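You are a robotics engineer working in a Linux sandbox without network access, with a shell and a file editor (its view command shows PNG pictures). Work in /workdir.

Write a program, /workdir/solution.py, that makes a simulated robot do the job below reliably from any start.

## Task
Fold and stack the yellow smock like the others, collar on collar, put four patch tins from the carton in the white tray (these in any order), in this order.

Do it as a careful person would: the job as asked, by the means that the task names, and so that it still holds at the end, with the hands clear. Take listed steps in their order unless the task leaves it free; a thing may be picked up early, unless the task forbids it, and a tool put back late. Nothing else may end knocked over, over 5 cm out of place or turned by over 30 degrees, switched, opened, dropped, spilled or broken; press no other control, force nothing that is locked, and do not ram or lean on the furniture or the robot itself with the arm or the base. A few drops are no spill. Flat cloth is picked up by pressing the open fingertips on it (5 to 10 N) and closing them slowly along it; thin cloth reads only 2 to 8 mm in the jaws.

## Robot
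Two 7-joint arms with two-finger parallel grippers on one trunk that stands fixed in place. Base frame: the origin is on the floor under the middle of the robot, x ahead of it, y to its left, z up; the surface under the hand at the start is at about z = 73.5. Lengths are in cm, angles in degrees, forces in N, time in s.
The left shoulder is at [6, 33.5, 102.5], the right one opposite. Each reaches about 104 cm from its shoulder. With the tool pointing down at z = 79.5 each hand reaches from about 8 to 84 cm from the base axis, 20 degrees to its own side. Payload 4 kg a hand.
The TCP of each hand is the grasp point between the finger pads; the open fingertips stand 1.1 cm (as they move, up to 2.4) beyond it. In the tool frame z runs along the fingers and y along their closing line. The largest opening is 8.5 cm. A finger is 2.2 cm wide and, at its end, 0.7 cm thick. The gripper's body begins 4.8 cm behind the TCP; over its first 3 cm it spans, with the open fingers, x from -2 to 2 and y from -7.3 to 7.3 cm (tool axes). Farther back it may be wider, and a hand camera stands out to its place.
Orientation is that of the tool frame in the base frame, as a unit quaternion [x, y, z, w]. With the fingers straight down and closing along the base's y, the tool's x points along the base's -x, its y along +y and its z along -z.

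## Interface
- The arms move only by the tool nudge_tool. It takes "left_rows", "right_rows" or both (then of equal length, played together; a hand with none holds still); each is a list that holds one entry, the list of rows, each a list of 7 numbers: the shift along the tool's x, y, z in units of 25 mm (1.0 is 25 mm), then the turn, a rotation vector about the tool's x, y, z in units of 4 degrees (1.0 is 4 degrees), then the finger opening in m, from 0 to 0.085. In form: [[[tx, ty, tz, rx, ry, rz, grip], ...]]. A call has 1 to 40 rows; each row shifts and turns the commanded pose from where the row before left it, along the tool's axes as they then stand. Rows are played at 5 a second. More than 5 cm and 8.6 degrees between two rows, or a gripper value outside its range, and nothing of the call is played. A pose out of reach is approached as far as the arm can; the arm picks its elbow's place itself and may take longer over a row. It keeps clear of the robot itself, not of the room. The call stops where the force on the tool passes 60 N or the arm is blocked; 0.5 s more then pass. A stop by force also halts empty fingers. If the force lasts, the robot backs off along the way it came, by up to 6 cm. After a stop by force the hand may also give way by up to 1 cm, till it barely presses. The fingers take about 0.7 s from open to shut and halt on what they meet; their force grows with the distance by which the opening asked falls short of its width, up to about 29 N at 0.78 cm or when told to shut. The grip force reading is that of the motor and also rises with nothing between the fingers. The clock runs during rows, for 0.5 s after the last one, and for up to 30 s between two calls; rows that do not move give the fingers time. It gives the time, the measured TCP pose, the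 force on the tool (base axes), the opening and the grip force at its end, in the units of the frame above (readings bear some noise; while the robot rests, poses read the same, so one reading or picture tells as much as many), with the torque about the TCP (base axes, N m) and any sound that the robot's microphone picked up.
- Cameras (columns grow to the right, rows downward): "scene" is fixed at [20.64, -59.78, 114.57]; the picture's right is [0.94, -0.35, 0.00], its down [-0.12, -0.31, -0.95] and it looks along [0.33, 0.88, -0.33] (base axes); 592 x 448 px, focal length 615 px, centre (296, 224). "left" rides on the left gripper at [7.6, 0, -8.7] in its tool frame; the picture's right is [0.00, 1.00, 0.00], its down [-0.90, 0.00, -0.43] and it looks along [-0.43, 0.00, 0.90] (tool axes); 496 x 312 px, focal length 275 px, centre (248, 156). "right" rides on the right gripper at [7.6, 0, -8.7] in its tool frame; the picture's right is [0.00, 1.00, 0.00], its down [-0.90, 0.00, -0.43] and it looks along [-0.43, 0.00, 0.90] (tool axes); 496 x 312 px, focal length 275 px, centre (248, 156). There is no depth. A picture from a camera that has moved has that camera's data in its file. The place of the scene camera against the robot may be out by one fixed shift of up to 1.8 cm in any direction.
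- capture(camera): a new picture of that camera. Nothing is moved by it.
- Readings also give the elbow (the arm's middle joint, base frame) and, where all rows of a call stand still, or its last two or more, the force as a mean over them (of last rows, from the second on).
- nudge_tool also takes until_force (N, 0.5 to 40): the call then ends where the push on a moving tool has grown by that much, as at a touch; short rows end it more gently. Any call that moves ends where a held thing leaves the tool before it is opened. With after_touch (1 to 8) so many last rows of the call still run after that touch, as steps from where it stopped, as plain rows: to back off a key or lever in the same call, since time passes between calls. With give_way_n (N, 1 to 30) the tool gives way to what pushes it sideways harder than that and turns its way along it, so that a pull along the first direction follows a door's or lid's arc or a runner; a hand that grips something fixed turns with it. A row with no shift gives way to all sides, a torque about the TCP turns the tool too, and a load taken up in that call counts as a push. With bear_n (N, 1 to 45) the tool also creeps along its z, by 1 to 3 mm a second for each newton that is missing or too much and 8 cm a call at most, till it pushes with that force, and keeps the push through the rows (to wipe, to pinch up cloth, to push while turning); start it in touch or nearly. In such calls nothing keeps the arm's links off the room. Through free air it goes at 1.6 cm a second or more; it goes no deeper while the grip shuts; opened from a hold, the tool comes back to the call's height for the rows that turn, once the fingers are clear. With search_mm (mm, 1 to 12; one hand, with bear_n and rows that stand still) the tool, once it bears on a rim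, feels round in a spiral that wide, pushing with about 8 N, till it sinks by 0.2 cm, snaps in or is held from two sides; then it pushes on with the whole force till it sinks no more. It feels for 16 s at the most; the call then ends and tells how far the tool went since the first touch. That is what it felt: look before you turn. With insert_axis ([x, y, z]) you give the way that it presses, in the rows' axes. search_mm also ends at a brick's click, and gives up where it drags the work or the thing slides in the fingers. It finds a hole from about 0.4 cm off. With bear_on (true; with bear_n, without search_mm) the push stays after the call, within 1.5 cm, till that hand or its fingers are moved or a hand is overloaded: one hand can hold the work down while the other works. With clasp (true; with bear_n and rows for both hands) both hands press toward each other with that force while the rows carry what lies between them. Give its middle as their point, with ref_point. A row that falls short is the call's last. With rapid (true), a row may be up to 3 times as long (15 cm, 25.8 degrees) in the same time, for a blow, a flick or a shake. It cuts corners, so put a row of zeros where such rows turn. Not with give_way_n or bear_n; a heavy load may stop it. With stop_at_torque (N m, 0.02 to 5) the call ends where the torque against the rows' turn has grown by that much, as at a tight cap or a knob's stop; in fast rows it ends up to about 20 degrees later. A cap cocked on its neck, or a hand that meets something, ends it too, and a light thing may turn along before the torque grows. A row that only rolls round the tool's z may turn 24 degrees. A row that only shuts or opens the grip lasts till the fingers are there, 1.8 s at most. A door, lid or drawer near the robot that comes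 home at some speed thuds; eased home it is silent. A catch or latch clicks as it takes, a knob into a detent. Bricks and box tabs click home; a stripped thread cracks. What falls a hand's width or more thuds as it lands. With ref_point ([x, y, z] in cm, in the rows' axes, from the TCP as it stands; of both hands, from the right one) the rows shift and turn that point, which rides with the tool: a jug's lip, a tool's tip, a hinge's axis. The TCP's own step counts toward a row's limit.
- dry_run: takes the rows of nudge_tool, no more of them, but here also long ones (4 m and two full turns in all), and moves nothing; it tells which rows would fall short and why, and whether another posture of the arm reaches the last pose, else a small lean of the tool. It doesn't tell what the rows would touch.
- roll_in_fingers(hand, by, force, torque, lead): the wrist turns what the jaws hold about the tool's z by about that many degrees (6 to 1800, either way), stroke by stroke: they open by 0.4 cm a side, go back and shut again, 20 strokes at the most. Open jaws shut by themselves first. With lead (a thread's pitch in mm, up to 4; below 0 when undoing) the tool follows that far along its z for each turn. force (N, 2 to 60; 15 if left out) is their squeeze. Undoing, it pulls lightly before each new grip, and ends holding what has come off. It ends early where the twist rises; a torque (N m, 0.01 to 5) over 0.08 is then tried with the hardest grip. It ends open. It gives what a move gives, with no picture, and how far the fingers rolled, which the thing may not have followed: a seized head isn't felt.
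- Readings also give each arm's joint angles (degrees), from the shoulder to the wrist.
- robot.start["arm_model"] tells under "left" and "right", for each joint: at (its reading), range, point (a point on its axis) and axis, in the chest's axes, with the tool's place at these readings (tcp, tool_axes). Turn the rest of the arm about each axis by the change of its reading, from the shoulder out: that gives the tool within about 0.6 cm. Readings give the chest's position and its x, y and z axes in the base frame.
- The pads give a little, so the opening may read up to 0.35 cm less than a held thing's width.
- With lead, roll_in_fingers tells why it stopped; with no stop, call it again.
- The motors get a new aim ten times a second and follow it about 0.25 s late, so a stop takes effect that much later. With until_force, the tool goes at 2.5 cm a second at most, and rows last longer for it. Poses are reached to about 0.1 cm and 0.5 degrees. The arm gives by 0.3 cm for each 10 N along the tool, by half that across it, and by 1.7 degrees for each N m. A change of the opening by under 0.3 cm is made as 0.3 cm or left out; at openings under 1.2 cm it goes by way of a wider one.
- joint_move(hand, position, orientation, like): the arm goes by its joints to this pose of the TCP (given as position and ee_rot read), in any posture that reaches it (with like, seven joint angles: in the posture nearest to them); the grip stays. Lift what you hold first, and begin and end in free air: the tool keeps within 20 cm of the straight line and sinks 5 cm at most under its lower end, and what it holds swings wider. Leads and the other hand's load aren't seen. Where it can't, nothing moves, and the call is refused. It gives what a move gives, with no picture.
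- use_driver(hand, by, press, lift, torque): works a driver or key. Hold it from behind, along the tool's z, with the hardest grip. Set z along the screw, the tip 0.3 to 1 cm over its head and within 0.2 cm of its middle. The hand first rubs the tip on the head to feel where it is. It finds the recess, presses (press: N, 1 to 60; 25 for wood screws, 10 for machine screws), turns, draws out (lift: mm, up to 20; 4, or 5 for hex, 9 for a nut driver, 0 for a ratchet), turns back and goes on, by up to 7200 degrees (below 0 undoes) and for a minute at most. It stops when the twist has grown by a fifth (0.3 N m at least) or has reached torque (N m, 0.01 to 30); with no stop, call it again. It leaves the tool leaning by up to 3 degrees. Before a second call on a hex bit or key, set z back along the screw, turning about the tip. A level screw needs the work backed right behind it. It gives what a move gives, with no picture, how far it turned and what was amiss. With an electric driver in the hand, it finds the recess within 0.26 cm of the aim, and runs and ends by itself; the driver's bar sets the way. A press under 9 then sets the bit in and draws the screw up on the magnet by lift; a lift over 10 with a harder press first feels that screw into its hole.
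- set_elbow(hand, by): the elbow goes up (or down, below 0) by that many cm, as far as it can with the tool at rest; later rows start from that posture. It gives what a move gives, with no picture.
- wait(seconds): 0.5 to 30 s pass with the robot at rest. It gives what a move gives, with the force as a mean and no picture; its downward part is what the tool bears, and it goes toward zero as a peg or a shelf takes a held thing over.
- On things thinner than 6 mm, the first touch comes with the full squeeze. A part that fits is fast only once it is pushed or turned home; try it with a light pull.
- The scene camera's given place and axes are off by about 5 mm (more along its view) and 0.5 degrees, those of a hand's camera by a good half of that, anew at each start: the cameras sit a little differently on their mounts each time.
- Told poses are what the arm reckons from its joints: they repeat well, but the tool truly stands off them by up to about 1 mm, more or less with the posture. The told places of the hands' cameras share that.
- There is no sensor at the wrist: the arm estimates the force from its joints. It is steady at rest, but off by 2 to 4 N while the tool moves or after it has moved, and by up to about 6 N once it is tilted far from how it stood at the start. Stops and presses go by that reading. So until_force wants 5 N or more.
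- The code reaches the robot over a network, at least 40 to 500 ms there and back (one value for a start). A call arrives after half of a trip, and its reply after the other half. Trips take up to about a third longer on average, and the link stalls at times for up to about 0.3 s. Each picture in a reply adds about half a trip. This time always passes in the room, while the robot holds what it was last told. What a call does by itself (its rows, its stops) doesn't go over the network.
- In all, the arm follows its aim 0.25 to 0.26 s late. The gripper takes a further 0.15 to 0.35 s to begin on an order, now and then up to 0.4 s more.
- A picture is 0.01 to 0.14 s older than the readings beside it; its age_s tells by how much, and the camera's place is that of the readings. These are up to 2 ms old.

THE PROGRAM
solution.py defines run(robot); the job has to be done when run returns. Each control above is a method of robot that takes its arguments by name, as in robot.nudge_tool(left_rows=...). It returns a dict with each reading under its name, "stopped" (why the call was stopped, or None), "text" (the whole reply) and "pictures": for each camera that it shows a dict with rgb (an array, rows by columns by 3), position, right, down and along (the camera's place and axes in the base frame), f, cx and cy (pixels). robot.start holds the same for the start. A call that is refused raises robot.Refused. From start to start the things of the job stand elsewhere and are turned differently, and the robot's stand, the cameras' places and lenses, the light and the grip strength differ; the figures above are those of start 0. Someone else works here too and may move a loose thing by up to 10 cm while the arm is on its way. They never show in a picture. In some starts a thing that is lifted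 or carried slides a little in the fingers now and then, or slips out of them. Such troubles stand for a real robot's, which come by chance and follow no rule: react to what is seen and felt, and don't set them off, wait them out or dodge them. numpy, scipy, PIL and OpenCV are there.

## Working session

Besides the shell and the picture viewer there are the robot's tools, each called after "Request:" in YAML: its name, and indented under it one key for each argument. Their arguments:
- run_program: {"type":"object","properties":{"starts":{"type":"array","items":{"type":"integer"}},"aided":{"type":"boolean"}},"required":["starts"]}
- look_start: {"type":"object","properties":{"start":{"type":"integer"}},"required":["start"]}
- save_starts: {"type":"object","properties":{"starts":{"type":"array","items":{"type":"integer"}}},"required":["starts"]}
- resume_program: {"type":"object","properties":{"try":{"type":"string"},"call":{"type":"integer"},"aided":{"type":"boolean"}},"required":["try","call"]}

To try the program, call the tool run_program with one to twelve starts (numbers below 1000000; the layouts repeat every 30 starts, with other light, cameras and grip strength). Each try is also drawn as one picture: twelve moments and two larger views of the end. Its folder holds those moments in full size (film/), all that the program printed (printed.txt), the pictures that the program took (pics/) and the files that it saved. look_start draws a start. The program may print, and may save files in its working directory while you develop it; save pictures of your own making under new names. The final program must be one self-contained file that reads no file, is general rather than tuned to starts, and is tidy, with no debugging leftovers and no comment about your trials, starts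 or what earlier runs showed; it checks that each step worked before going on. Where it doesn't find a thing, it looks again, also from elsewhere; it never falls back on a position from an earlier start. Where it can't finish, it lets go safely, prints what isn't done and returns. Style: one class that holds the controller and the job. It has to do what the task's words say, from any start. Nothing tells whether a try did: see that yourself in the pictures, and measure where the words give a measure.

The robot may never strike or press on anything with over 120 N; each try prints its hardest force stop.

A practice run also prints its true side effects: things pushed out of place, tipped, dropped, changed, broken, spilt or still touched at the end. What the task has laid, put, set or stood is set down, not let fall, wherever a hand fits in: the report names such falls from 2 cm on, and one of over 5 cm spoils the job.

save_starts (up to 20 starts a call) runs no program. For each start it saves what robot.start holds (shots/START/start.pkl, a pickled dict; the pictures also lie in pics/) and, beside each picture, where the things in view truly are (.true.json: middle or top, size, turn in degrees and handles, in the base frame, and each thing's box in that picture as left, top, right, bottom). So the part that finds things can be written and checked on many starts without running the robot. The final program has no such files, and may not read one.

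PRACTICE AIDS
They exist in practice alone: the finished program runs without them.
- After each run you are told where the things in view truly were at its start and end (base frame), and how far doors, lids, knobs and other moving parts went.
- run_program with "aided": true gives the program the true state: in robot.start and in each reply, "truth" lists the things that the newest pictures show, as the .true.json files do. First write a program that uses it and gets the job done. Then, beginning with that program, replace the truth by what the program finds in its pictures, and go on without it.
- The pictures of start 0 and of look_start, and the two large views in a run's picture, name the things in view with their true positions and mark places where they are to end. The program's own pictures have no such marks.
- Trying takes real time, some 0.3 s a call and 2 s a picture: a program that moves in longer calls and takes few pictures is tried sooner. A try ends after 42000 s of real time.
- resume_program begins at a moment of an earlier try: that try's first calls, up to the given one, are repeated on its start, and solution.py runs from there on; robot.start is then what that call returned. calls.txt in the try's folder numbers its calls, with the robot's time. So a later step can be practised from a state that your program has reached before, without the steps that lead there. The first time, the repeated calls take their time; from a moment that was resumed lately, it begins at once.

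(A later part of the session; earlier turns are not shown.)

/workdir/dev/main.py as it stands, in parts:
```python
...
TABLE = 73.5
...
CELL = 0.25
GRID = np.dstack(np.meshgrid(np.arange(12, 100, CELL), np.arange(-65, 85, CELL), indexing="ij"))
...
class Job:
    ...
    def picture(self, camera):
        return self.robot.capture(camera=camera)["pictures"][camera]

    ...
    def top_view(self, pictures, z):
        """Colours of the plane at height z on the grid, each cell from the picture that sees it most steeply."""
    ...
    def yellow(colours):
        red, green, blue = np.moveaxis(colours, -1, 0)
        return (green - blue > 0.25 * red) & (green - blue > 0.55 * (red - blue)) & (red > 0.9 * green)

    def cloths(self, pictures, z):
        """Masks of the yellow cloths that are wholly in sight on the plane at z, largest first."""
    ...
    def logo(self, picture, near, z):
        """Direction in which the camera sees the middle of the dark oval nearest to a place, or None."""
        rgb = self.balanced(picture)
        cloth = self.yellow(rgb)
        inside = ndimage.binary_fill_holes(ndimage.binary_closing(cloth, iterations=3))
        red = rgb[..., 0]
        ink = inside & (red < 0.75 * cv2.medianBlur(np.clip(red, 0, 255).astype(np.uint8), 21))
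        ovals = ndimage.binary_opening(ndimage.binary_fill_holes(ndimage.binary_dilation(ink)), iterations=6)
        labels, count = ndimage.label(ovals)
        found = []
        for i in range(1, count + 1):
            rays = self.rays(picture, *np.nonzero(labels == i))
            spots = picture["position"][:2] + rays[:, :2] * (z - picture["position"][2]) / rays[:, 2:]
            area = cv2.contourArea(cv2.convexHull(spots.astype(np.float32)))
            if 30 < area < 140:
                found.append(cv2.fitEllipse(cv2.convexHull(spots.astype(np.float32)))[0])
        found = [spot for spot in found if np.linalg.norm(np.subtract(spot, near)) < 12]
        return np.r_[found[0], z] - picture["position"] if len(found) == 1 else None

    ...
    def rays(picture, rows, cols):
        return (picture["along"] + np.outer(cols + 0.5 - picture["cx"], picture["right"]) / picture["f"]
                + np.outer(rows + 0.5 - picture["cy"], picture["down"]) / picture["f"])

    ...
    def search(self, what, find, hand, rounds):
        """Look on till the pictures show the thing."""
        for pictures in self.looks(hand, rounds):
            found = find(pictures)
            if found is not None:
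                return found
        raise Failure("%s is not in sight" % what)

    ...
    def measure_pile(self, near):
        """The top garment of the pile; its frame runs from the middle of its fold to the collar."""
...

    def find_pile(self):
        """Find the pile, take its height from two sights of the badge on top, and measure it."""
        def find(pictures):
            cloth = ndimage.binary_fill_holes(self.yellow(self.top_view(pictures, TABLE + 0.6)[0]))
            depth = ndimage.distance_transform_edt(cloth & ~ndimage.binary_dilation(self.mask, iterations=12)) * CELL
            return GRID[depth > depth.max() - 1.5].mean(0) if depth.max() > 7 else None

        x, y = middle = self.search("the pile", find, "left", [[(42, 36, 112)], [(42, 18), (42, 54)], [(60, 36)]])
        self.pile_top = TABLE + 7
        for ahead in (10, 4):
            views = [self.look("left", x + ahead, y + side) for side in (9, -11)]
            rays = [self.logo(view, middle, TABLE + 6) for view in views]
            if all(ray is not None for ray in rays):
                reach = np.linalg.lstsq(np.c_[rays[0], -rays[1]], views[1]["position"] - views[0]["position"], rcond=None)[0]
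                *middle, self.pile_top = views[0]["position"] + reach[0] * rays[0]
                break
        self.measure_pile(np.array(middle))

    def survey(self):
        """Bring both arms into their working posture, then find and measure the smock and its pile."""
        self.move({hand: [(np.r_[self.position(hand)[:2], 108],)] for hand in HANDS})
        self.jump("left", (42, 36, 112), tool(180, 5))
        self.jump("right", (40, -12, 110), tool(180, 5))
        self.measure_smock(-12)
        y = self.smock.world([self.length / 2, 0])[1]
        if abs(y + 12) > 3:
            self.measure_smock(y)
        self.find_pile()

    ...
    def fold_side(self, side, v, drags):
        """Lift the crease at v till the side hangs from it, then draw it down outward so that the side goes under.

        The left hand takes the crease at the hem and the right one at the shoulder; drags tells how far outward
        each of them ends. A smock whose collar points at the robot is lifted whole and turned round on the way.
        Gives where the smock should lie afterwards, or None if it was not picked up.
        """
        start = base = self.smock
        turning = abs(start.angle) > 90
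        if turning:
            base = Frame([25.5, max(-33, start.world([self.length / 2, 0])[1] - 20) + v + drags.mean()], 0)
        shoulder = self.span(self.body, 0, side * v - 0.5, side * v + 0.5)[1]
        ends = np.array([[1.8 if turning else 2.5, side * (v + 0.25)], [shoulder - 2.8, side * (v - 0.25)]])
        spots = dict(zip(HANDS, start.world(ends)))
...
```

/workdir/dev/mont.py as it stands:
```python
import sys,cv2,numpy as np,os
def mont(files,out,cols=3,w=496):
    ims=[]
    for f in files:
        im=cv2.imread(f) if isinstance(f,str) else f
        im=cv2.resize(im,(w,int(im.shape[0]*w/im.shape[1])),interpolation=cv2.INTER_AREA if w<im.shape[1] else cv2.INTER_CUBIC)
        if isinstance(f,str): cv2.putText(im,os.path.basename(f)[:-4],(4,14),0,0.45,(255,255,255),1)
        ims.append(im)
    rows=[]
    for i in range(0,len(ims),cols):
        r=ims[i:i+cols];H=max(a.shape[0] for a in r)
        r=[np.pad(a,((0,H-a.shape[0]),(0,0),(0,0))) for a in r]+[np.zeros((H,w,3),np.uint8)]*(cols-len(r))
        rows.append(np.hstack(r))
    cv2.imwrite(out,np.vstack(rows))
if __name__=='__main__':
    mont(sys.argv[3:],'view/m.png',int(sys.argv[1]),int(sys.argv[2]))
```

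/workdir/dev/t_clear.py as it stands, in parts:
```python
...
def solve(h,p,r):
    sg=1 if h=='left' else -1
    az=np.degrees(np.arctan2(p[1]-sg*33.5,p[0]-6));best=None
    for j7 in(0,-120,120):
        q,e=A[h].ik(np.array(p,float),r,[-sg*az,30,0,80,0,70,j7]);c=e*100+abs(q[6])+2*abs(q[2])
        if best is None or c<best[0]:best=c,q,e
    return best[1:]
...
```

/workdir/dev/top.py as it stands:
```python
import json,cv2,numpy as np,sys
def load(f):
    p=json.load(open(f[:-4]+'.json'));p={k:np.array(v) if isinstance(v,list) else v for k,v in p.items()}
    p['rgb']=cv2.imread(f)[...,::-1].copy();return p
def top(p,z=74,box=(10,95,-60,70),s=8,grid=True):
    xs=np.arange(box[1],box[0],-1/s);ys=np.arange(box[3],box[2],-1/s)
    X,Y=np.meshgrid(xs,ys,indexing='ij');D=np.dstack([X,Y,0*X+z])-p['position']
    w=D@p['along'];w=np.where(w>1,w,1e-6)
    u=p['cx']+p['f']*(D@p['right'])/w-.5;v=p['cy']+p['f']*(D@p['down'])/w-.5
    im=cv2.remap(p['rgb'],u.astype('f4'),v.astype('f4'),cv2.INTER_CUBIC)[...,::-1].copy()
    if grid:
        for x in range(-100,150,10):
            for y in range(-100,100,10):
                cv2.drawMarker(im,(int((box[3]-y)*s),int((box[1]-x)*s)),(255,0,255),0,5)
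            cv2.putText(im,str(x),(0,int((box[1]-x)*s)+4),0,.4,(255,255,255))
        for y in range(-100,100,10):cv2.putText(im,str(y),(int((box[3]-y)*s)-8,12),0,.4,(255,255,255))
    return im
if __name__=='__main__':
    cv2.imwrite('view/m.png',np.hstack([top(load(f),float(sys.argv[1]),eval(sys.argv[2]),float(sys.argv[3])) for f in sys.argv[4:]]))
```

Request:
run_program:
  starts: [213,215,216,219,221,224,229,232,233,238]
  aided: true

```text
start 213: the program ran to its end; ended at 95 s after 36 calls; force stops 0; side effects: none; picture: runs/022_start213/film.png
truly, at the start (base frame, cm): yellow rain smock middle [49.2, -17.0, 73.9], its own corners (two of the hem, then the upper outer ends) [[74.5, -35.9, 74.2], [75.6, -0.2, 74.7], [37.6, 10.6, 74.5], [36.0, -43.8, 74.5]], the middle of its top edge [26.8, -16.3, 73.7], 100% lying open; patch tin middle [69.8, 25.7, 75.2], turned -10.0 degrees; white tray top [68.1, 46.0, 73.9], turned -77.0 degrees; patch tin middle [66.0, 18.2, 75.2], turned -56.0 degrees; patch tin middle [73.9, 14.3, 75.2], turned -33.0 degrees; patch tin middle [77.6, 21.8, 75.2], turned 13.0 degrees; folded rain smock middle [38.1, 25.5, 79.6], turned -89.0 degrees; folded rain smock middle [38.2, 26.6, 77.5], turned -88.0 degrees; folded rain smock middle [37.8, 25.5, 75.6], turned -90.0 degrees; brown work board middle [38.3, 25.6, 74.0], turned -89.0 degrees; order tray middle [68.1, 46.0, 75.0], turned -77.0 degrees; carton middle [71.8, 20.0, 74.2], turned -26.0 degrees
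truly, at the end (base frame, cm): yellow rain smock middle [50.8, -22.2, 74.1], its own corners (two of the hem, then the upper outer ends) [[24.7, -8.7, 74.7], [25.3, -27.1, 73.7], [61.9, -18.3, 73.6], [62.5, 0.7, 74.8]], the middle of its top edge [72.9, -25.5, 73.7], 74% lying open; patch tin middle [69.8, 25.7, 75.2], turned -10.0 degrees; white tray top [68.1, 46.0, 73.9], turned -77.0 degrees; patch tin middle [66.0, 18.2, 75.2], turned -56.0 degrees; patch tin middle [73.9, 14.3, 75.2], turned -33.0 degrees; patch tin middle [77.6, 21.8, 75.2], turned 13.0 degrees; folded rain smock middle [38.1, 25.5, 79.6], turned -89.0 degrees; folded rain smock middle [38.2, 26.6, 77.5], turned -88.0 degrees; folded rain smock middle [37.8, 25.5, 75.6], turned -90.0 degrees; brown work board middle [38.3, 25.6, 74.0], turned -89.0 degrees
[0.32, 0.36, 0.32, 0.36] hem 17.9

start 215: the program ran to its end; ended at 93 s after 36 calls; force stops 0; side effects: none; picture: runs/022_start215/film.png
truly, at the start (base frame, cm): yellow rain smock middle [49.2, -17.1, 73.9], its own corners (two of the hem, then the upper outer ends) [[76.5, -33.1, 74.2], [73.6, 2.6, 74.7], [34.6, 9.0, 74.5], [39.1, -45.2, 74.5]], the middle of its top edge [26.9, -18.9, 73.7], 100% lying open; patch tin middle [61.6, 20.1, 75.2], turned 85.0 degrees; white tray top [66.3, 47.3, 73.9], turned -75.0 degrees; patch tin middle [72.6, 25.4, 75.2], turned 62.0 degrees; patch tin middle [69.5, 17.1, 75.2], turned 39.0 degrees; patch tin middle [64.7, 28.4, 75.2], turned 108.0 degrees; folded rain smock middle [37.4, 27.3, 79.6], turned -88.0 degrees; folded rain smock middle [37.4, 28.5, 77.5], turned -87.0 degrees; folded rain smock middle [37.1, 27.3, 75.6], turned -88.0 degrees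; brown work board middle [37.6, 27.4, 74.0], turned -88.0 degrees; order tray middle [66.3, 47.3, 75.0], turned -75.0 degrees; carton middle [67.1, 22.7, 74.2], turned 69.0 degrees
truly, at the end (base frame, cm): yellow rain smock middle [51.3, -22.3, 74.2], its own corners (two of the hem, then the upper outer ends) [[25.4, -8.3, 74.5], [25.8, -26.8, 73.6], [61.0, -27.6, 73.6], [63.4, 0.4, 74.8]], the middle of its top edge [73.3, -26.1, 73.7], 73% lying open; patch tin middle [61.6, 20.1, 75.2], turned 85.0 degrees; white tray top [66.3, 47.3, 73.9], turned -75.0 degrees; patch tin middle [72.6, 25.4, 75.2], turned 62.0 degrees; patch tin middle [69.5, 17.1, 75.2], turned 39.0 degrees; patch tin middle [64.7, 28.4, 75.2], turned 108.0 degrees; folded rain smock middle [37.4, 27.3, 79.6], turned -88.0 degrees; folded rain smock middle [37.4, 28.5, 77.5], turned -87.0 degrees; folded rain smock middle [37.1, 27.3, 75.6], turned -88.0 degrees; brown work board middle [37.6, 27.4, 74.0], turned -88.0 degrees
[0.4, 0.36, 0.36, 0.32] hem 17.8

start 216: the program ran to its end; ended at 96 s after 40 calls; force stops 0; side effects: none; picture: runs/022_start216/film.png
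truly, at the start (base frame, cm): yellow rain smock middle [49.2, -17.0, 73.9], its own corners (two of the hem, then the upper outer ends) [[75.2, -35.1, 74.2], [75.0, 0.7, 74.7], [36.7, 10.1, 74.5], [36.9, -44.2, 74.5]], the middle of its top edge [26.8, -17.1, 73.7], 100% lying open; patch tin middle [75.2, 18.4, 75.2], turned -5.0 degrees; white tray top [68.8, 49.9, 73.9], turned -108.0 degrees; patch tin middle [74.9, 26.8, 75.2], turned 41.0 degrees; patch tin middle [66.1, 26.5, 75.2], turned 18.0 degrees; patch tin middle [66.4, 18.1, 75.2], turned -28.0 degrees; folded rain smock middle [40.1, 25.1, 79.6], turned -90.0 degrees; folded rain smock middle [40.3, 26.1, 77.5], turned -89.0 degrees; folded rain smock middle [39.8, 25.1, 75.6], turned -91.0 degrees; brown work board middle [40.3, 25.2, 74.0], turned -90.0 degrees; order tray middle [68.8, 49.9, 75.0], turned -108.0 degrees; carton middle [70.7, 22.5, 74.2], turned 2.0 degrees
truly, at the end (base frame, cm): yellow rain smock middle [51.9, -22.3, 74.2], its own corners (two of the hem, then the upper outer ends) [[26.1, -8.4, 74.2], [26.1, -27.4, 73.7], [62.5, -18.9, 73.6], [64.0, 0.0, 74.7]], the middle of its top edge [74.0, -26.7, 73.7], 73% lying open; patch tin middle [75.2, 18.4, 75.2], turned -5.0 degrees; patch tin middle [74.9, 26.8, 75.2], turned 41.0 degrees; patch tin middle [66.1, 26.5, 75.2], turned 18.0 degrees; patch tin middle [66.4, 18.1, 75.2], turned -28.0 degrees; folded rain smock middle [40.1, 25.1, 79.6], turned -90.0 degrees; folded rain smock middle [40.3, 26.1, 77.5], turned -89.0 degrees; folded rain smock middle [39.8, 25.1, 75.6], turned -91.0 degrees; brown work board middle [40.3, 25.2, 74.0], turned -90.0 degrees
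[0.36, 0.31, 0.31, 0.29] hem 18.2

start 219: the program ran to its end; ended at 91 s after 32 calls; force stops 0; side effects: none; picture: runs/022_start219/film.png
truly, at the start (base frame, cm): yellow rain smock middle [49.2, -12.0, 73.9], its own corners (two of the hem, then the upper outer ends) [[74.9, -30.4, 74.2], [75.3, 5.3, 74.7], [37.1, 15.3, 74.5], [36.5, -39.1, 74.5]], the middle of its top edge [26.8, -11.8, 73.7], 100% lying open; patch tin middle [75.0, 30.9, 75.2], turned -64.0 degrees; white tray top [67.1, 53.3, 73.9], turned -113.0 degrees; patch tin middle [66.7, 29.4, 75.2], turned -110.0 degrees; patch tin middle [76.6, 22.3, 75.2], turned -41.0 degrees; patch tin middle [68.3, 20.8, 75.2], turned -87.0 degrees; folded rain smock middle [39.2, 35.3, 79.6], turned -86.0 degrees; folded rain smock middle [39.1, 36.6, 77.5], turned -85.0 degrees; folded rain smock middle [38.9, 35.3, 75.6], turned -87.0 degrees; order tray middle [67.1, 53.3, 75.0], turned -113.0 degrees; brown work board middle [39.4, 35.4, 74.0], turned -86.0 degrees; carton middle [71.6, 25.8, 74.2], turned -80.0 degrees
truly, at the end (base frame, cm): yellow rain smock middle [51.5, -21.4, 74.1], its own corners (two of the hem, then the upper outer ends) [[25.7, -7.5, 74.3], [25.8, -26.4, 73.6], [61.7, -18.2, 73.6], [63.7, 1.0, 74.6]], the middle of its top edge [73.7, -25.8, 73.7], 74% lying open; patch tin middle [75.0, 30.9, 75.2], turned -64.0 degrees; white tray top [67.1, 53.3, 73.9], turned -113.0 degrees; patch tin middle [66.7, 29.4, 75.2], turned -110.0 degrees; patch tin middle [76.6, 22.3, 75.2], turned -41.0 degrees; patch tin middle [68.3, 20.8, 75.2], turned -87.0 degrees; folded rain smock middle [39.2, 35.3, 79.6], turned -86.0 degrees; folded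 rain smock middle [39.1, 36.6, 77.5], turned -85.0 degrees; folded rain smock middle [38.9, 35.3, 75.6], turned -87.0 degrees; brown work board middle [39.4, 35.4, 74.0], turned -86.0 degrees
[0.33, 0.35, 0.33, 0.33] hem 17.8

start 221: the program ran to its end; ended at 103 s after 36 calls; force stops 0; side effects: none; picture: runs/022_start221/film.png
truly, at the start (base frame, cm): yellow rain smock middle [49.2, -17.0, 73.9], its own corners (two of the hem, then the upper outer ends) [[75.5, -34.6, 74.2], [74.7, 1.2, 74.7], [36.1, 9.8, 74.5], [37.5, -44.5, 74.5]], the middle of its top edge [26.8, -17.6, 73.7], 100% lying open; patch tin middle [78.7, 19.0, 75.2], turned 53.0 degrees; white tray top [70.9, 46.6, 73.9], turned -99.0 degrees; patch tin middle [74.3, 11.4, 75.2], turned 30.0 degrees; patch tin middle [67.0, 15.6, 75.2], turned 76.0 degrees; patch tin middle [71.4, 23.2, 75.2], turned 99.0 degrees; folded rain smock middle [37.9, 27.9, 79.6], turned -87.0 degrees; folded rain smock middle [37.8, 29.1, 77.5], turned -86.0 degrees; folded rain smock middle [37.6, 27.9, 75.6], turned -88.0 degrees; brown work board middle [38.1, 27.9, 74.0], turned -87.0 degrees; order tray middle [70.9, 46.6, 75.0], turned -99.0 degrees; carton middle [72.9, 17.3, 74.2], turned 60.0 degrees
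truly, at the end (base frame, cm): yellow rain smock middle [51.3, -22.5, 74.2], its own corners (two of the hem, then the upper outer ends) [[25.4, -8.8, 74.3], [25.8, -26.9, 73.6], [62.3, -19.8, 73.6], [63.0, -0.1, 74.8]], the middle of its top edge [73.4, -26.7, 73.7], 71% lying open; patch tin middle [78.7, 19.0, 75.2], turned 53.0 degrees; white tray top [70.9, 46.6, 73.9], turned -99.0 degrees; patch tin middle [74.3, 11.4, 75.2], turned 30.0 degrees; patch tin middle [67.0, 15.6, 75.2], turned 76.0 degrees; patch tin middle [71.4, 23.2, 75.2], turned 99.0 degrees; folded rain smock middle [37.9, 27.9, 79.6], turned -87.0 degrees; folded rain smock middle [37.8, 29.1, 77.5], turned -86.0 degrees; folded rain smock middle [37.6, 27.9, 75.6], turned -88.0 degrees; brown work board middle [38.1, 27.9, 74.0], turned -87.0 degrees
[0.68, 0.32, 0.28, 0.28] hem 18.2

start 224: the program ran to its end; ended at 98 s after 36 calls; force stops 0; side effects: none; picture: runs/022_start224/film.png
truly, at the start (base frame, cm): yellow rain smock middle [49.2, -17.0, 73.9], its own corners (two of the hem, then the upper outer ends) [[75.2, -35.0, 74.2], [75.0, 0.7, 74.7], [36.6, 10.1, 74.5], [37.0, -44.3, 74.5]], the middle of its top edge [26.8, -17.2, 73.7], 100% lying open; patch tin middle [68.0, 26.2, 75.2], turned 171.0 degrees; white tray top [68.5, 49.2, 73.9], turned -98.0 degrees; patch tin middle [62.8, 15.2, 75.2], turned -120.0 degrees; patch tin middle [71.0, 18.3, 75.2], turned -143.0 degrees; patch tin middle [59.8, 23.0, 75.2], turned -166.0 degrees; folded rain smock middle [36.0, 26.3, 79.6], turned -92.0 degrees; folded rain smock middle [36.6, 27.0, 77.5], turned -92.0 degrees; folded rain smock middle [35.7, 26.3, 75.6], turned -93.0 degrees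; brown work board middle [36.2, 26.3, 74.0], turned -92.0 degrees; carton middle [65.4, 20.7, 74.2], turned -159.0 degrees
truly, at the end (base frame, cm): yellow rain smock middle [51.5, -22.3, 74.1], its own corners (two of the hem, then the upper outer ends) [[25.6, -8.4, 74.3], [26.1, -27.0, 73.6], [63.6, -17.4, 73.7], [63.4, 0.3, 74.9]], the middle of its top edge [73.6, -26.2, 73.7], 74% lying open; patch tin middle [68.0, 26.2, 75.2], turned 171.0 degrees; patch tin middle [62.8, 15.2, 75.2], turned -120.0 degrees; patch tin middle [71.0, 18.3, 75.2], turned -143.0 degrees; patch tin middle [59.8, 23.0, 75.2], turned -166.0 degrees; folded rain smock middle [36.0, 26.3, 79.6], turned -92.0 degrees; folded rain smock middle [36.6, 27.0, 77.5], turned -92.0 degrees; folded rain smock middle [35.7, 26.3, 75.6], turned -93.0 degrees; brown work board middle [36.2, 26.3, 74.0], turned -92.0 degrees
[0.32, 0.32, 0.27, 0.32] hem 18.0

start 229: the program ran to its end; ended at 94 s after 36 calls; force stops 0; side effects: none; picture: runs/022_start229/film.png
truly, at the start (base frame, cm): yellow rain smock middle [49.2, -12.1, 73.9], its own corners (two of the hem, then the upper outer ends) [[76.0, -28.8, 74.2], [74.2, 6.9, 74.7], [35.4, 14.4, 74.5], [38.3, -39.8, 74.5]], the middle of its top edge [26.8, -13.2, 73.7], 100% lying open; patch tin middle [73.0, 18.0, 75.2], turned -49.0 degrees; white tray top [71.3, 48.3, 73.9], turned -69.0 degrees; patch tin middle [64.6, 17.6, 75.2], turned -95.0 degrees; patch tin middle [64.2, 26.4, 75.2], turned -118.0 degrees; patch tin middle [72.6, 26.8, 75.2], turned -72.0 degrees; folded rain smock middle [38.2, 33.8, 79.6], turned -97.0 degrees; folded rain smock middle [39.1, 34.3, 77.5], turned -96.0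 degrees; folded rain smock middle [38.0, 33.8, 75.6], turned -98.0 degrees; brown work board middle [38.4, 33.8, 74.0], turned -97.0 degrees; carton middle [68.6, 22.2, 74.2], turned -88.0 degrees; order tray middle [71.3, 48.3, 75.0], turned -69.0 degrees
truly, at the end (base frame, cm): yellow rain smock middle [51.4, -21.3, 74.2], its own corners (two of the hem, then the upper outer ends) [[25.4, -7.8, 74.7], [25.9, -26.0, 73.7], [61.4, -19.8, 73.6], [63.4, 1.2, 74.8]], the middle of its top edge [73.4, -25.4, 73.7], 73% lying open; patch tin middle [73.0, 18.0, 75.2], turned -49.0 degrees; white tray top [71.3, 48.3, 73.9], turned -69.0 degrees; patch tin middle [64.6, 17.6, 75.2], turned -95.0 degrees; patch tin middle [64.2, 26.4, 75.2], turned -118.0 degrees; patch tin middle [72.6, 26.8, 75.2], turned -72.0 degrees; folded rain smock middle [38.2, 33.8, 79.6], turned -97.0 degrees; folded rain smock middle [39.1, 34.3, 77.5], turned -96.0 degrees; folded rain smock middle [38.0, 33.8, 75.6], turned -98.0 degrees; brown work board middle [38.4, 33.8, 74.0], turned -97.0 degrees
[0.32, 0.67, 0.32, 0.32] hem 17.8

start 232: the program ran to its end; ended at 92 s after 36 calls; force stops 0; side effects: none; picture: runs/022_start232/film.png
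truly, at the start (base frame, cm): yellow rain smock middle [49.2, -12.0, 73.9], its own corners (two of the hem, then the upper outer ends) [[74.7, -30.7, 74.2], [75.5, 5.0, 74.7], [37.4, 15.4, 74.5], [36.2, -38.9, 74.5]], the middle of its top edge [26.8, -11.5, 73.7], 100% lying open; patch tin middle [67.1, 16.5, 75.2], turned -37.0 degrees; white tray top [72.9, 55.2, 73.9], turned -63.0 degrees; patch tin middle [68.1, 24.8, 75.2], turned 9.0 degrees; patch tin middle [76.8, 23.8, 75.2], turned 32.0 degrees; patch tin middle [75.8, 15.4, 75.2], turned -14.0 degrees; folded rain smock middle [38.8, 31.3, 79.6], turned -82.0 degrees; folded rain smock middle [38.6, 32.4, 77.5], turned -82.0 degrees; folded rain smock middle [38.5, 31.2, 75.6], turned -83.0 degrees; brown work board middle [38.9, 31.3, 74.0], turned -83.0 degrees; order tray middle [72.9, 55.2, 75.0], turned -63.0 degrees
truly, at the end (base frame, cm): yellow rain smock middle [51.6, -20.6, 74.2], its own corners (two of the hem, then the upper outer ends) [[25.7, -6.8, 74.9], [26.2, -26.1, 73.6], [61.6, -21.6, 73.6], [63.6, 2.1, 74.9]], the middle of its top edge [73.5, -24.4, 73.7], 74% lying open; patch tin middle [67.1, 16.5, 75.2], turned -37.0 degrees; patch tin middle [68.1, 24.8, 75.2], turned 9.0 degrees; patch tin middle [76.8, 23.8, 75.2], turned 32.0 degrees; patch tin middle [75.8, 15.4, 75.2], turned -14.0 degrees; folded rain smock middle [38.8, 31.3, 79.6], turned -82.0 degrees; folded rain smock middle [38.6, 32.4, 77.5], turned -82.0 degrees; folded rain smock middle [38.5, 31.2, 75.6], turned -83.0 degrees; brown work board middle [38.9, 31.3, 74.0], turned -83.0 degrees
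[0.36, 0.32, 0.32, 0.27] hem 18.0

start 233: the program ran to its end; ended at 84 s after 36 calls; force stops 0; side effects: none; picture: runs/022_start233/film.png
truly, at the start (base frame, cm): yellow rain smock middle [49.2, -17.0, 73.9], its own corners (two of the hem, then the upper outer ends) [[75.3, -34.8, 74.2], [74.9, 0.9, 74.7], [36.4, 10.0, 74.5], [37.2, -44.4, 74.5]], the middle of its top edge [26.8, -17.3, 73.7], 100% lying open; patch tin middle [66.6, 23.7, 75.2], turned 51.0 degrees; patch tin middle [78.6, 21.9, 75.2], turned 28.0 degrees; patch tin middle [73.8, 28.8, 75.2], turned 74.0 degrees; patch tin middle [71.4, 16.8, 75.2], turned 5.0 degrees; folded rain smock middle [38.4, 31.9, 79.6], turned -90.0 degrees; folded rain smock middle [38.7, 32.8, 77.5], turned -90.0 degrees; folded rain smock middle [38.1, 31.9, 75.6], turned -91.0 degrees; brown work board middle [38.6, 32.0, 74.0], turned -90.0 degrees; carton middle [72.6, 22.8, 74.2], turned 35.0 degrees; order tray middle [68.8, 50.0, 75.0], turned -54.0 degrees
truly, at the end (base frame, cm): yellow rain smock middle [51.3, -22.0, 74.1], its own corners (two of the hem, then the upper outer ends) [[25.5, -8.3, 74.4], [25.6, -27.2, 73.7], [62.7, -17.3, 73.6], [63.1, 0.4, 74.7]], the middle of its top edge [73.7, -26.2, 73.7], 73% lying open; patch tin middle [66.6, 23.7, 75.2], turned 51.0 degrees; patch tin middle [78.6, 21.9, 75.2], turned 28.0 degrees; patch tin middle [73.8, 28.8, 75.2], turned 74.0 degrees; patch tin middle [71.4, 16.8, 75.2], turned 5.0 degrees; folded rain smock middle [38.4, 31.9, 79.6], turned -90.0 degrees; folded rain smock middle [38.7, 32.8, 77.5], turned -90.0 degrees; folded rain smock middle [38.1, 31.9, 75.6], turned -91.0 degrees; brown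 work board middle [38.6, 32.0, 74.0], turned -90.0 degrees
[0.32, 0.79, 0.24, 0.4] hem 18.1

start 238: the program ran to its end; ended at 86 s after 32 calls; force stops 0; side effects: none; picture: runs/022_start238/film.png
truly, at the start (base frame, cm): yellow rain smock middle [49.2, -12.0, 73.9], its own corners (two of the hem, then the upper outer ends) [[74.9, -30.4, 74.2], [75.3, 5.4, 74.7], [37.0, 15.3, 74.5], [36.6, -39.1, 74.5]], the middle of its top edge [26.8, -11.8, 73.7], 100% lying open; patch tin middle [67.3, 30.5, 75.2], turned -168.0 degrees; white tray top [73.2, 54.3, 73.9], turned -121.0 degrees; patch tin middle [78.4, 25.4, 75.2], turned -145.0 degrees; patch tin middle [70.0, 22.6, 75.2], turned -122.0 degrees; patch tin middle [75.6, 33.4, 75.2], turned 169.0 degrees; folded rain smock middle [37.8, 36.1, 79.6], turned -98.0 degrees; folded rain smock middle [38.6, 36.6, 77.5], turned -97.0 degrees; folded rain smock middle [37.6, 36.1, 75.6], turned -99.0 degrees; brown work board middle [38.0, 36.1, 74.0], turned -98.0 degrees; order tray middle [73.2, 54.3, 75.0], turned -121.0 degrees; carton middle [72.8, 28.0, 74.2], turned -161.0 degrees
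truly, at the end (base frame, cm): yellow rain smock middle [51.2, -21.5, 74.2], its own corners (two of the hem, then the upper outer ends) [[25.3, -7.7, 74.4], [25.5, -26.2, 73.7], [61.6, -18.1, 73.6], [63.1, 0.8, 74.8]], the middle of its top edge [73.4, -25.7, 73.7], 72% lying open; patch tin middle [67.3, 30.5, 75.2], turned -168.0 degrees; white tray top [73.2, 54.3, 73.9], turned -121.0 degrees; patch tin middle [78.4, 25.4, 75.2], turned -145.0 degrees; patch tin middle [70.0, 22.6, 75.2], turned -122.0 degrees; patch tin middle [75.6, 33.4, 75.2], turned 169.0 degrees; folded rain smock middle [37.8, 36.1, 79.6], turned -98.0 degrees; folded rain smock middle [38.6, 36.6, 77.5], turned -97.0 degrees; folded rain smock middle [37.6, 36.1, 75.6], turned -99.0 degrees; brown work board middle [38.0, 36.1, 74.0], turned -98.0 degrees
[0.31, 0.31, 0.31, 0.28] hem 17.8
```

```bash
cd /workdir; cp dev/main.py solution.py
cat > /tmp/lg.py <<'Q'
import sys;sys.path[:0]=['/workdir/dev']
import glob,numpy as np,main as S,re,json
from top import load
j=S.Job.__new__(S.Job)
for d in sorted(glob.glob('/workdir/runs/0[12][12690]_start*')+glob.glob('/workdir/runs/022_start*')):
    run=d.split('/')[-1]
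    if run[:3] not in('011','012','016','019','022'):continue
    n=int(run.split('start')[1])
    p=max([x for f in glob.glob(f'/workdir/shots/{n%30}/**/*.true.json',recursive=True) for x in json.load(open(f))['things'] if x['name']=='folded rain smock'],key=lambda x:x['centre'][2])
    P=[load(f) for f in sorted(glob.glob(d+'/pics/*_left.png'))[1:8]]
    k=[i for i in range(1,len(P)-1) if abs(P[i]['position'][1]-P[i+1]['position'][1]-20)<1.5]
    if not k: print(run,'no pair');continue
    V=P[k[0]:k[0]+2];rays=[j.logo(v,np.array(p['centre'][:2]),79.5) for v in V]
    if any(r is None for r in rays): print(run,'MISS',[r is None for r in rays],len(k));continue
    reach=np.linalg.lstsq(np.c_[rays[0],-rays[1]],V[1]['position']-V[0]['position'],rcond=None)[0]
    print(n,'%.1f'%(V[0]['position']+reach[0]*rays[0])[2],end='; ')
Q
python3 /tmp/lg.py
```

```text
30 80.2; 34 80.2; 35 80.6; 36 79.6; 37 80.6; 38 79.9; 40 80.3; 45 80.5; 47 80.2; 011_start48 MISS [False, True] 2
54 80.2; 011_start55 MISS [False, True] 2
62 80.3; 65 80.7; 012_start66 MISS [True, False] 2
67 80.0; 69 79.8; 71 80.2; 73 80.7; 74 80.1; 76 80.4; 012_start78 MISS [False, True] 2
79 79.9; 86 80.3; 150 80.4; 151 79.6; 153 80.2; 154 80.4; 158 80.6; 160 79.6; 162 80.6; 165 80.2; 171 80.3; 016_start172 MISS [False, True] 2
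175 80.3; 177 80.4; 182 80.0; 185 80.2; 189 80.6; 193 79.8; 197 80.3; 198 79.9; 199 80.4; 200 80.1; 203 80.3; 204 80.3; 208 81.0; 209 80.7; 213 80.4; 213 80.4; 215 79.6; 215 79.6; 022_start216 MISS [False, True] 2
022_start216 MISS [False, True] 2
219 80.0; 219 80.0; 221 80.4; 221 80.4; 224 79.5; 224 79.5; 022_start229 MISS [True, False] 2
022_start229 MISS [True, False] 2
022_start232 MISS [False, True] 2
022_start232 MISS [False, True] 2
233 80.4; 233 80.4; 238 80.2; 238 80.2; 
```

```bash
cd /workdir; cat > /tmp/lg2.py <<'Q'
import sys;sys.path[:0]=['/workdir/dev']
import glob,numpy as np,main as S,re,json,cv2
from top import load
j=S.Job.__new__(S.Job);out=[]
for run in '011_start48 011_start55 012_start66 012_start78 016_start172 022_start216 022_start229 022_start232'.split():
    d='/workdir/runs/'+run;n=int(run.split('start')[1])
    p=max([x for f in glob.glob(f'/workdir/shots/{n%30}/**/*.true.json',recursive=True) for x in json.load(open(f))['things'] if x['name']=='folded rain smock'],key=lambda x:x['centre'][2])
    F=sorted(glob.glob(d+'/pics/*_left.png'))[1:8];P=[load(f) for f in F]
    k=[i for i in range(1,len(P)-1) if abs(P[i]['position'][1]-P[i+1]['position'][1]-20)<1.5]
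    r=[[j.logo(v,np.array(p['centre'][:2]),79.5) is not None for v in P[i:i+2]] for i in k]
    print(run,r,j.logo(P[0],np.array(p['centre'][:2]),79.5) is not None)
    out.append(F[k[0]+r[0].index(False)])
open('/tmp/fl','w').write(' '.join(out))
Q
python3 /tmp/lg2.py; python3 dev/mont.py 4 400 $(cat /tmp/fl)
```

```text
011_start48 [[True, False], [True, True]] True
011_start55 [[True, False], [True, True]] True
012_start66 [[False, True], [False, True]] False
012_start78 [[True, False], [True, True]] True
016_start172 [[True, False], [True, True]] True
022_start216 [[True, False], [True, True]] True
022_start229 [[False, True], [False, True]] True
022_start232 [[True, False], [True, True]] True
```

View /workdir/view/m.png

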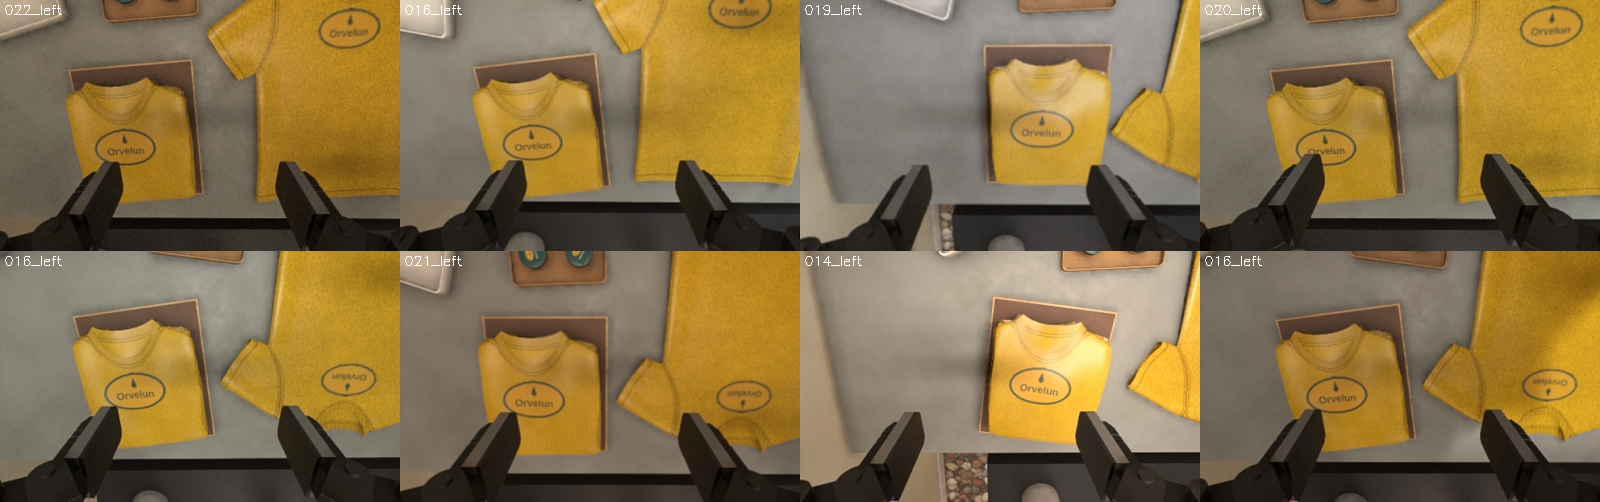

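```bash
cd /workdir; cat > /tmp/lg3.py <<'Q'
import sys;sys.path[:0]=['/workdir/dev']
import glob,numpy as np,re,json,cv2,types
from top import load
src=open('/workdir/dev/main.py').read()
D=[]
for d in sorted(glob.glob('/workdir/runs/0*_start*')):
    run=d.split('/')[-1]
    if run[:3] not in('011','012','016','019','022'):continue
    n=int(run.split('start')[1])
    p=max([x for f in glob.glob(f'/workdir/shots/{n%30}/**/*.true.json',recursive=True) for x in json.load(open(f))['things'] if x['name']=='folded rain smock'],key=lambda x:x['centre'][2])
    P=[load(f) for f in sorted(glob.glob(d+'/pics/*_left.png'))[1:8]]
    P=[v for v in P if v['position'][2]>112]
    D.append((n,np.array(p['centre'][:2]),P))
for th in ('0.75','0.8','0.85','0.88'):
    S=types.ModuleType('S');exec(src.replace('red < 0.75 *','red < %s *'%th),S.__dict__);j=S.Job.__new__(S.Job)
    tot=ok=0;errs=[];Z=[]
    for n,c,P in D:
        R=[(v['position'],j.logo(v,c,79.5)) for v in P];tot+=len(R);R=[r for r in R if r[1] is not None];ok+=len(R)
        for a in range(len(R)):
            for b in range(a):
                if np.linalg.norm(R[a][0]-R[b][0])>15:
                    reach=np.linalg.lstsq(np.c_[R[a][1],-R[b][1]],R[b][0]-R[a][0],rcond=None)[0];Z.append((R[a][0]+reach[0]*R[a][1])[2])
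    print(th,ok,tot,len(Z),np.percentile(Z,[0,5,50,95,100]).round(1))
Q
python3 /tmp/lg3.py
```

```text
0.75 276 289 100 [79.5 79.6 80.2 80.7 80.9]
0.8 284 289 117 [79.5 79.6 80.2 80.7 80.9]
0.85 287 289 125 [79.5 79.7 80.3 80.7 81. ]
0.88 287 289 125 [79.5 79.6 80.3 80.7 80.9]
```

```bash
cd /workdir; python3 - <<'Q'
s=open('dev/main.py').read()
old=s[s.index("    def find_pile(self):"):s.index("    def survey(self):")]
new='''    def find_pile(self):
        """Find the pile, take its height from sights of the badge on top, and measure it."""
        def find_cloth(pictures):
            cloth = ndimage.binary_fill_holes(self.yellow(self.top_view(pictures, TABLE + 0.6)[0]))
            depth = ndimage.distance_transform_edt(cloth & ~ndimage.binary_dilation(self.mask, iterations=12)) * CELL
            return GRID[depth > depth.max() - 1.5].mean(0) if depth.max() > 7 else None

        def find_badge(pictures):
            sights = [(picture["position"], self.logo(picture, (x, y), TABLE + 6)) for picture in pictures]
            sights = [(eye, np.eye(3) - np.outer(ray, ray) / (ray @ ray)) for eye, ray in sights if ray is not None]
            if len(sights) < 2:
                return None
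            return np.linalg.solve(sum(across for _, across in sights), sum(across @ eye for eye, across in sights))

        x, y = self.search("the pile", find_cloth, "left", [[(42, 36, 112)], [(42, 18), (42, 54)], [(60, 36)]])
        rounds = [[(x + 5, y + 9), (x + 5, y - 11)], [(x - 4, y - 1)], [(x + 14, y - 1)], [(x - 2, y + 19), (x - 2, y - 21)]]
        *middle, self.pile_top = self.search("the badge on the pile", find_badge, "left", rounds)
        self.measure_pile(np.array(middle))

'''
s=s.replace(old,new).replace("red < 0.75 *","red < 0.85 *")
s=s.replace('''        each of them ends. A smock whose collar points at the robot is lifted whole and turned round on the way.
        Gives where''','''        each of them ends. A smock whose collar points at the robot is lifted whole and turned round on the way;
        its hem is then taken nearer the edge, so that the back stays in the jaws under that weight.
        Gives where''')
open('dev/main.py','w').write(s)
Q
cat dev/t_replay.py | head -60; cat > /tmp/lg4.py <<'Q'
import sys;sys.path[:0]=['/workdir/dev']
import glob,numpy as np,json,main as S
from top import load
for run in '011_start48 012_start66 016_start172 022_start229 022_start232 019_start208 022_start224 016_start160'.split():
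    d='/workdir/runs/'+run
    j=S.Job.__new__(S.Job);j.pile=None
    R=[load(f) for f in sorted(glob.glob(d+'/pics/*_right.png'))[1:3]]
    j.mask=j.cloths(R,74.2)[0]
    P=[load(f) for f in sorted(glob.glob(d+'/pics/*_left.png'))[1:8]]
    j.position=lambda h:np.zeros(3);j.look=lambda *a:P.pop(0)
    j.measure_pile=lambda m:print(run,m.round(1),round(j.pile_top,1),7-len(P))
    j.find_pile()
Q
python3 /tmp/lg4.py
```

```text
# whole flow on recorded pictures (nearest view of the current phase) with the kinematic stand-in
from fake import *
import solution as S,glob,os
from top import load
os.chdir('/tmp')
run,n=sys.argv[1],int(sys.argv[2])
d=f'/workdir/runs/{run}_start{n}/pics/'
files=sorted(glob.glob(d+'*.png'));sc=[os.path.basename(f)[:3] for f in files if 'scene' in f]
class R(Fake):
    Refused=KeyError
    phase=0;tin=0
    def nudge_tool(s,left_rows=None,right_rows=None,**k):
        super().nudge_tool(left_rows,right_rows)
        for h,r in(('left',left_rows),('right',right_rows)):
            if r:
                g=r[0][-1][6]*100;s.st[h+'_opening']=.4 if g==0 else 4.9 if abs(g-4.3)<.01 else g
        if left_rows and abs(left_rows[0][-1][6]-.057)<1e-6:s.tin+=1
        if 'bear_n' in k:s.phase+=1
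        s.st['clock']+=1
        return dict(s.st)
    def capture(s,camera):
        if camera=='scene':return {'pictures':s.start['pictures']}
        lo,hi=sc[s.phase],sc[s.phase+1]
        P=[load(f) for f in files if lo<os.path.basename(f)[:3]<hi and 'scene' not in f]
        p=s.st[camera+'_position']+Rot.from_quat(s.st[camera+'_ee_rot']).apply([7.6,0,-8.7])
        if s.phase==3 and p[0]>57:
            P=[load(f) for f in files if os.path.basename(f)[:3]>hi and 'left' in f];P=[q for q in P if abs(q['position'][2]-114.6)<3 and q['position'][1]<53][s.tin:s.tin+1]
        return {'pictures':{camera:min(P,key=lambda q:np.linalg.norm(q['position']-p))}}
r=R(n);j=S.Dbg(r);j.log=lambda*a:a[0]=='NOTE' and print(*a[1:]);j.__dict__.update(eval(sys.argv[3]) if len(sys.argv)>3 else {});j.run();print(r.notes[:5],len(r.notes))
011_start48 [39.1 22. ] 79.7 4
012_start66 [39.8 26. ] 80.2 3
016_start172 [38.8 33.1] 80.5 3
022_start229 [38.1 35.5] 80.0 3
022_start232 [38.4 32.5] 80.4 3
019_start208 [37.7 37.7] 81.0 3
022_start224 [35.6 27.8] 79.5 5
016_start160 [37.5 33.4] 79.6 3
```

```bash
cd /workdir; cp dev/main.py solution.py; cp dev/main.py dev/main_023.py; python3 -m pyflakes solution.py 2>/dev/null; awk 'length>130' solution.py | wc -l
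```

```text
0
```

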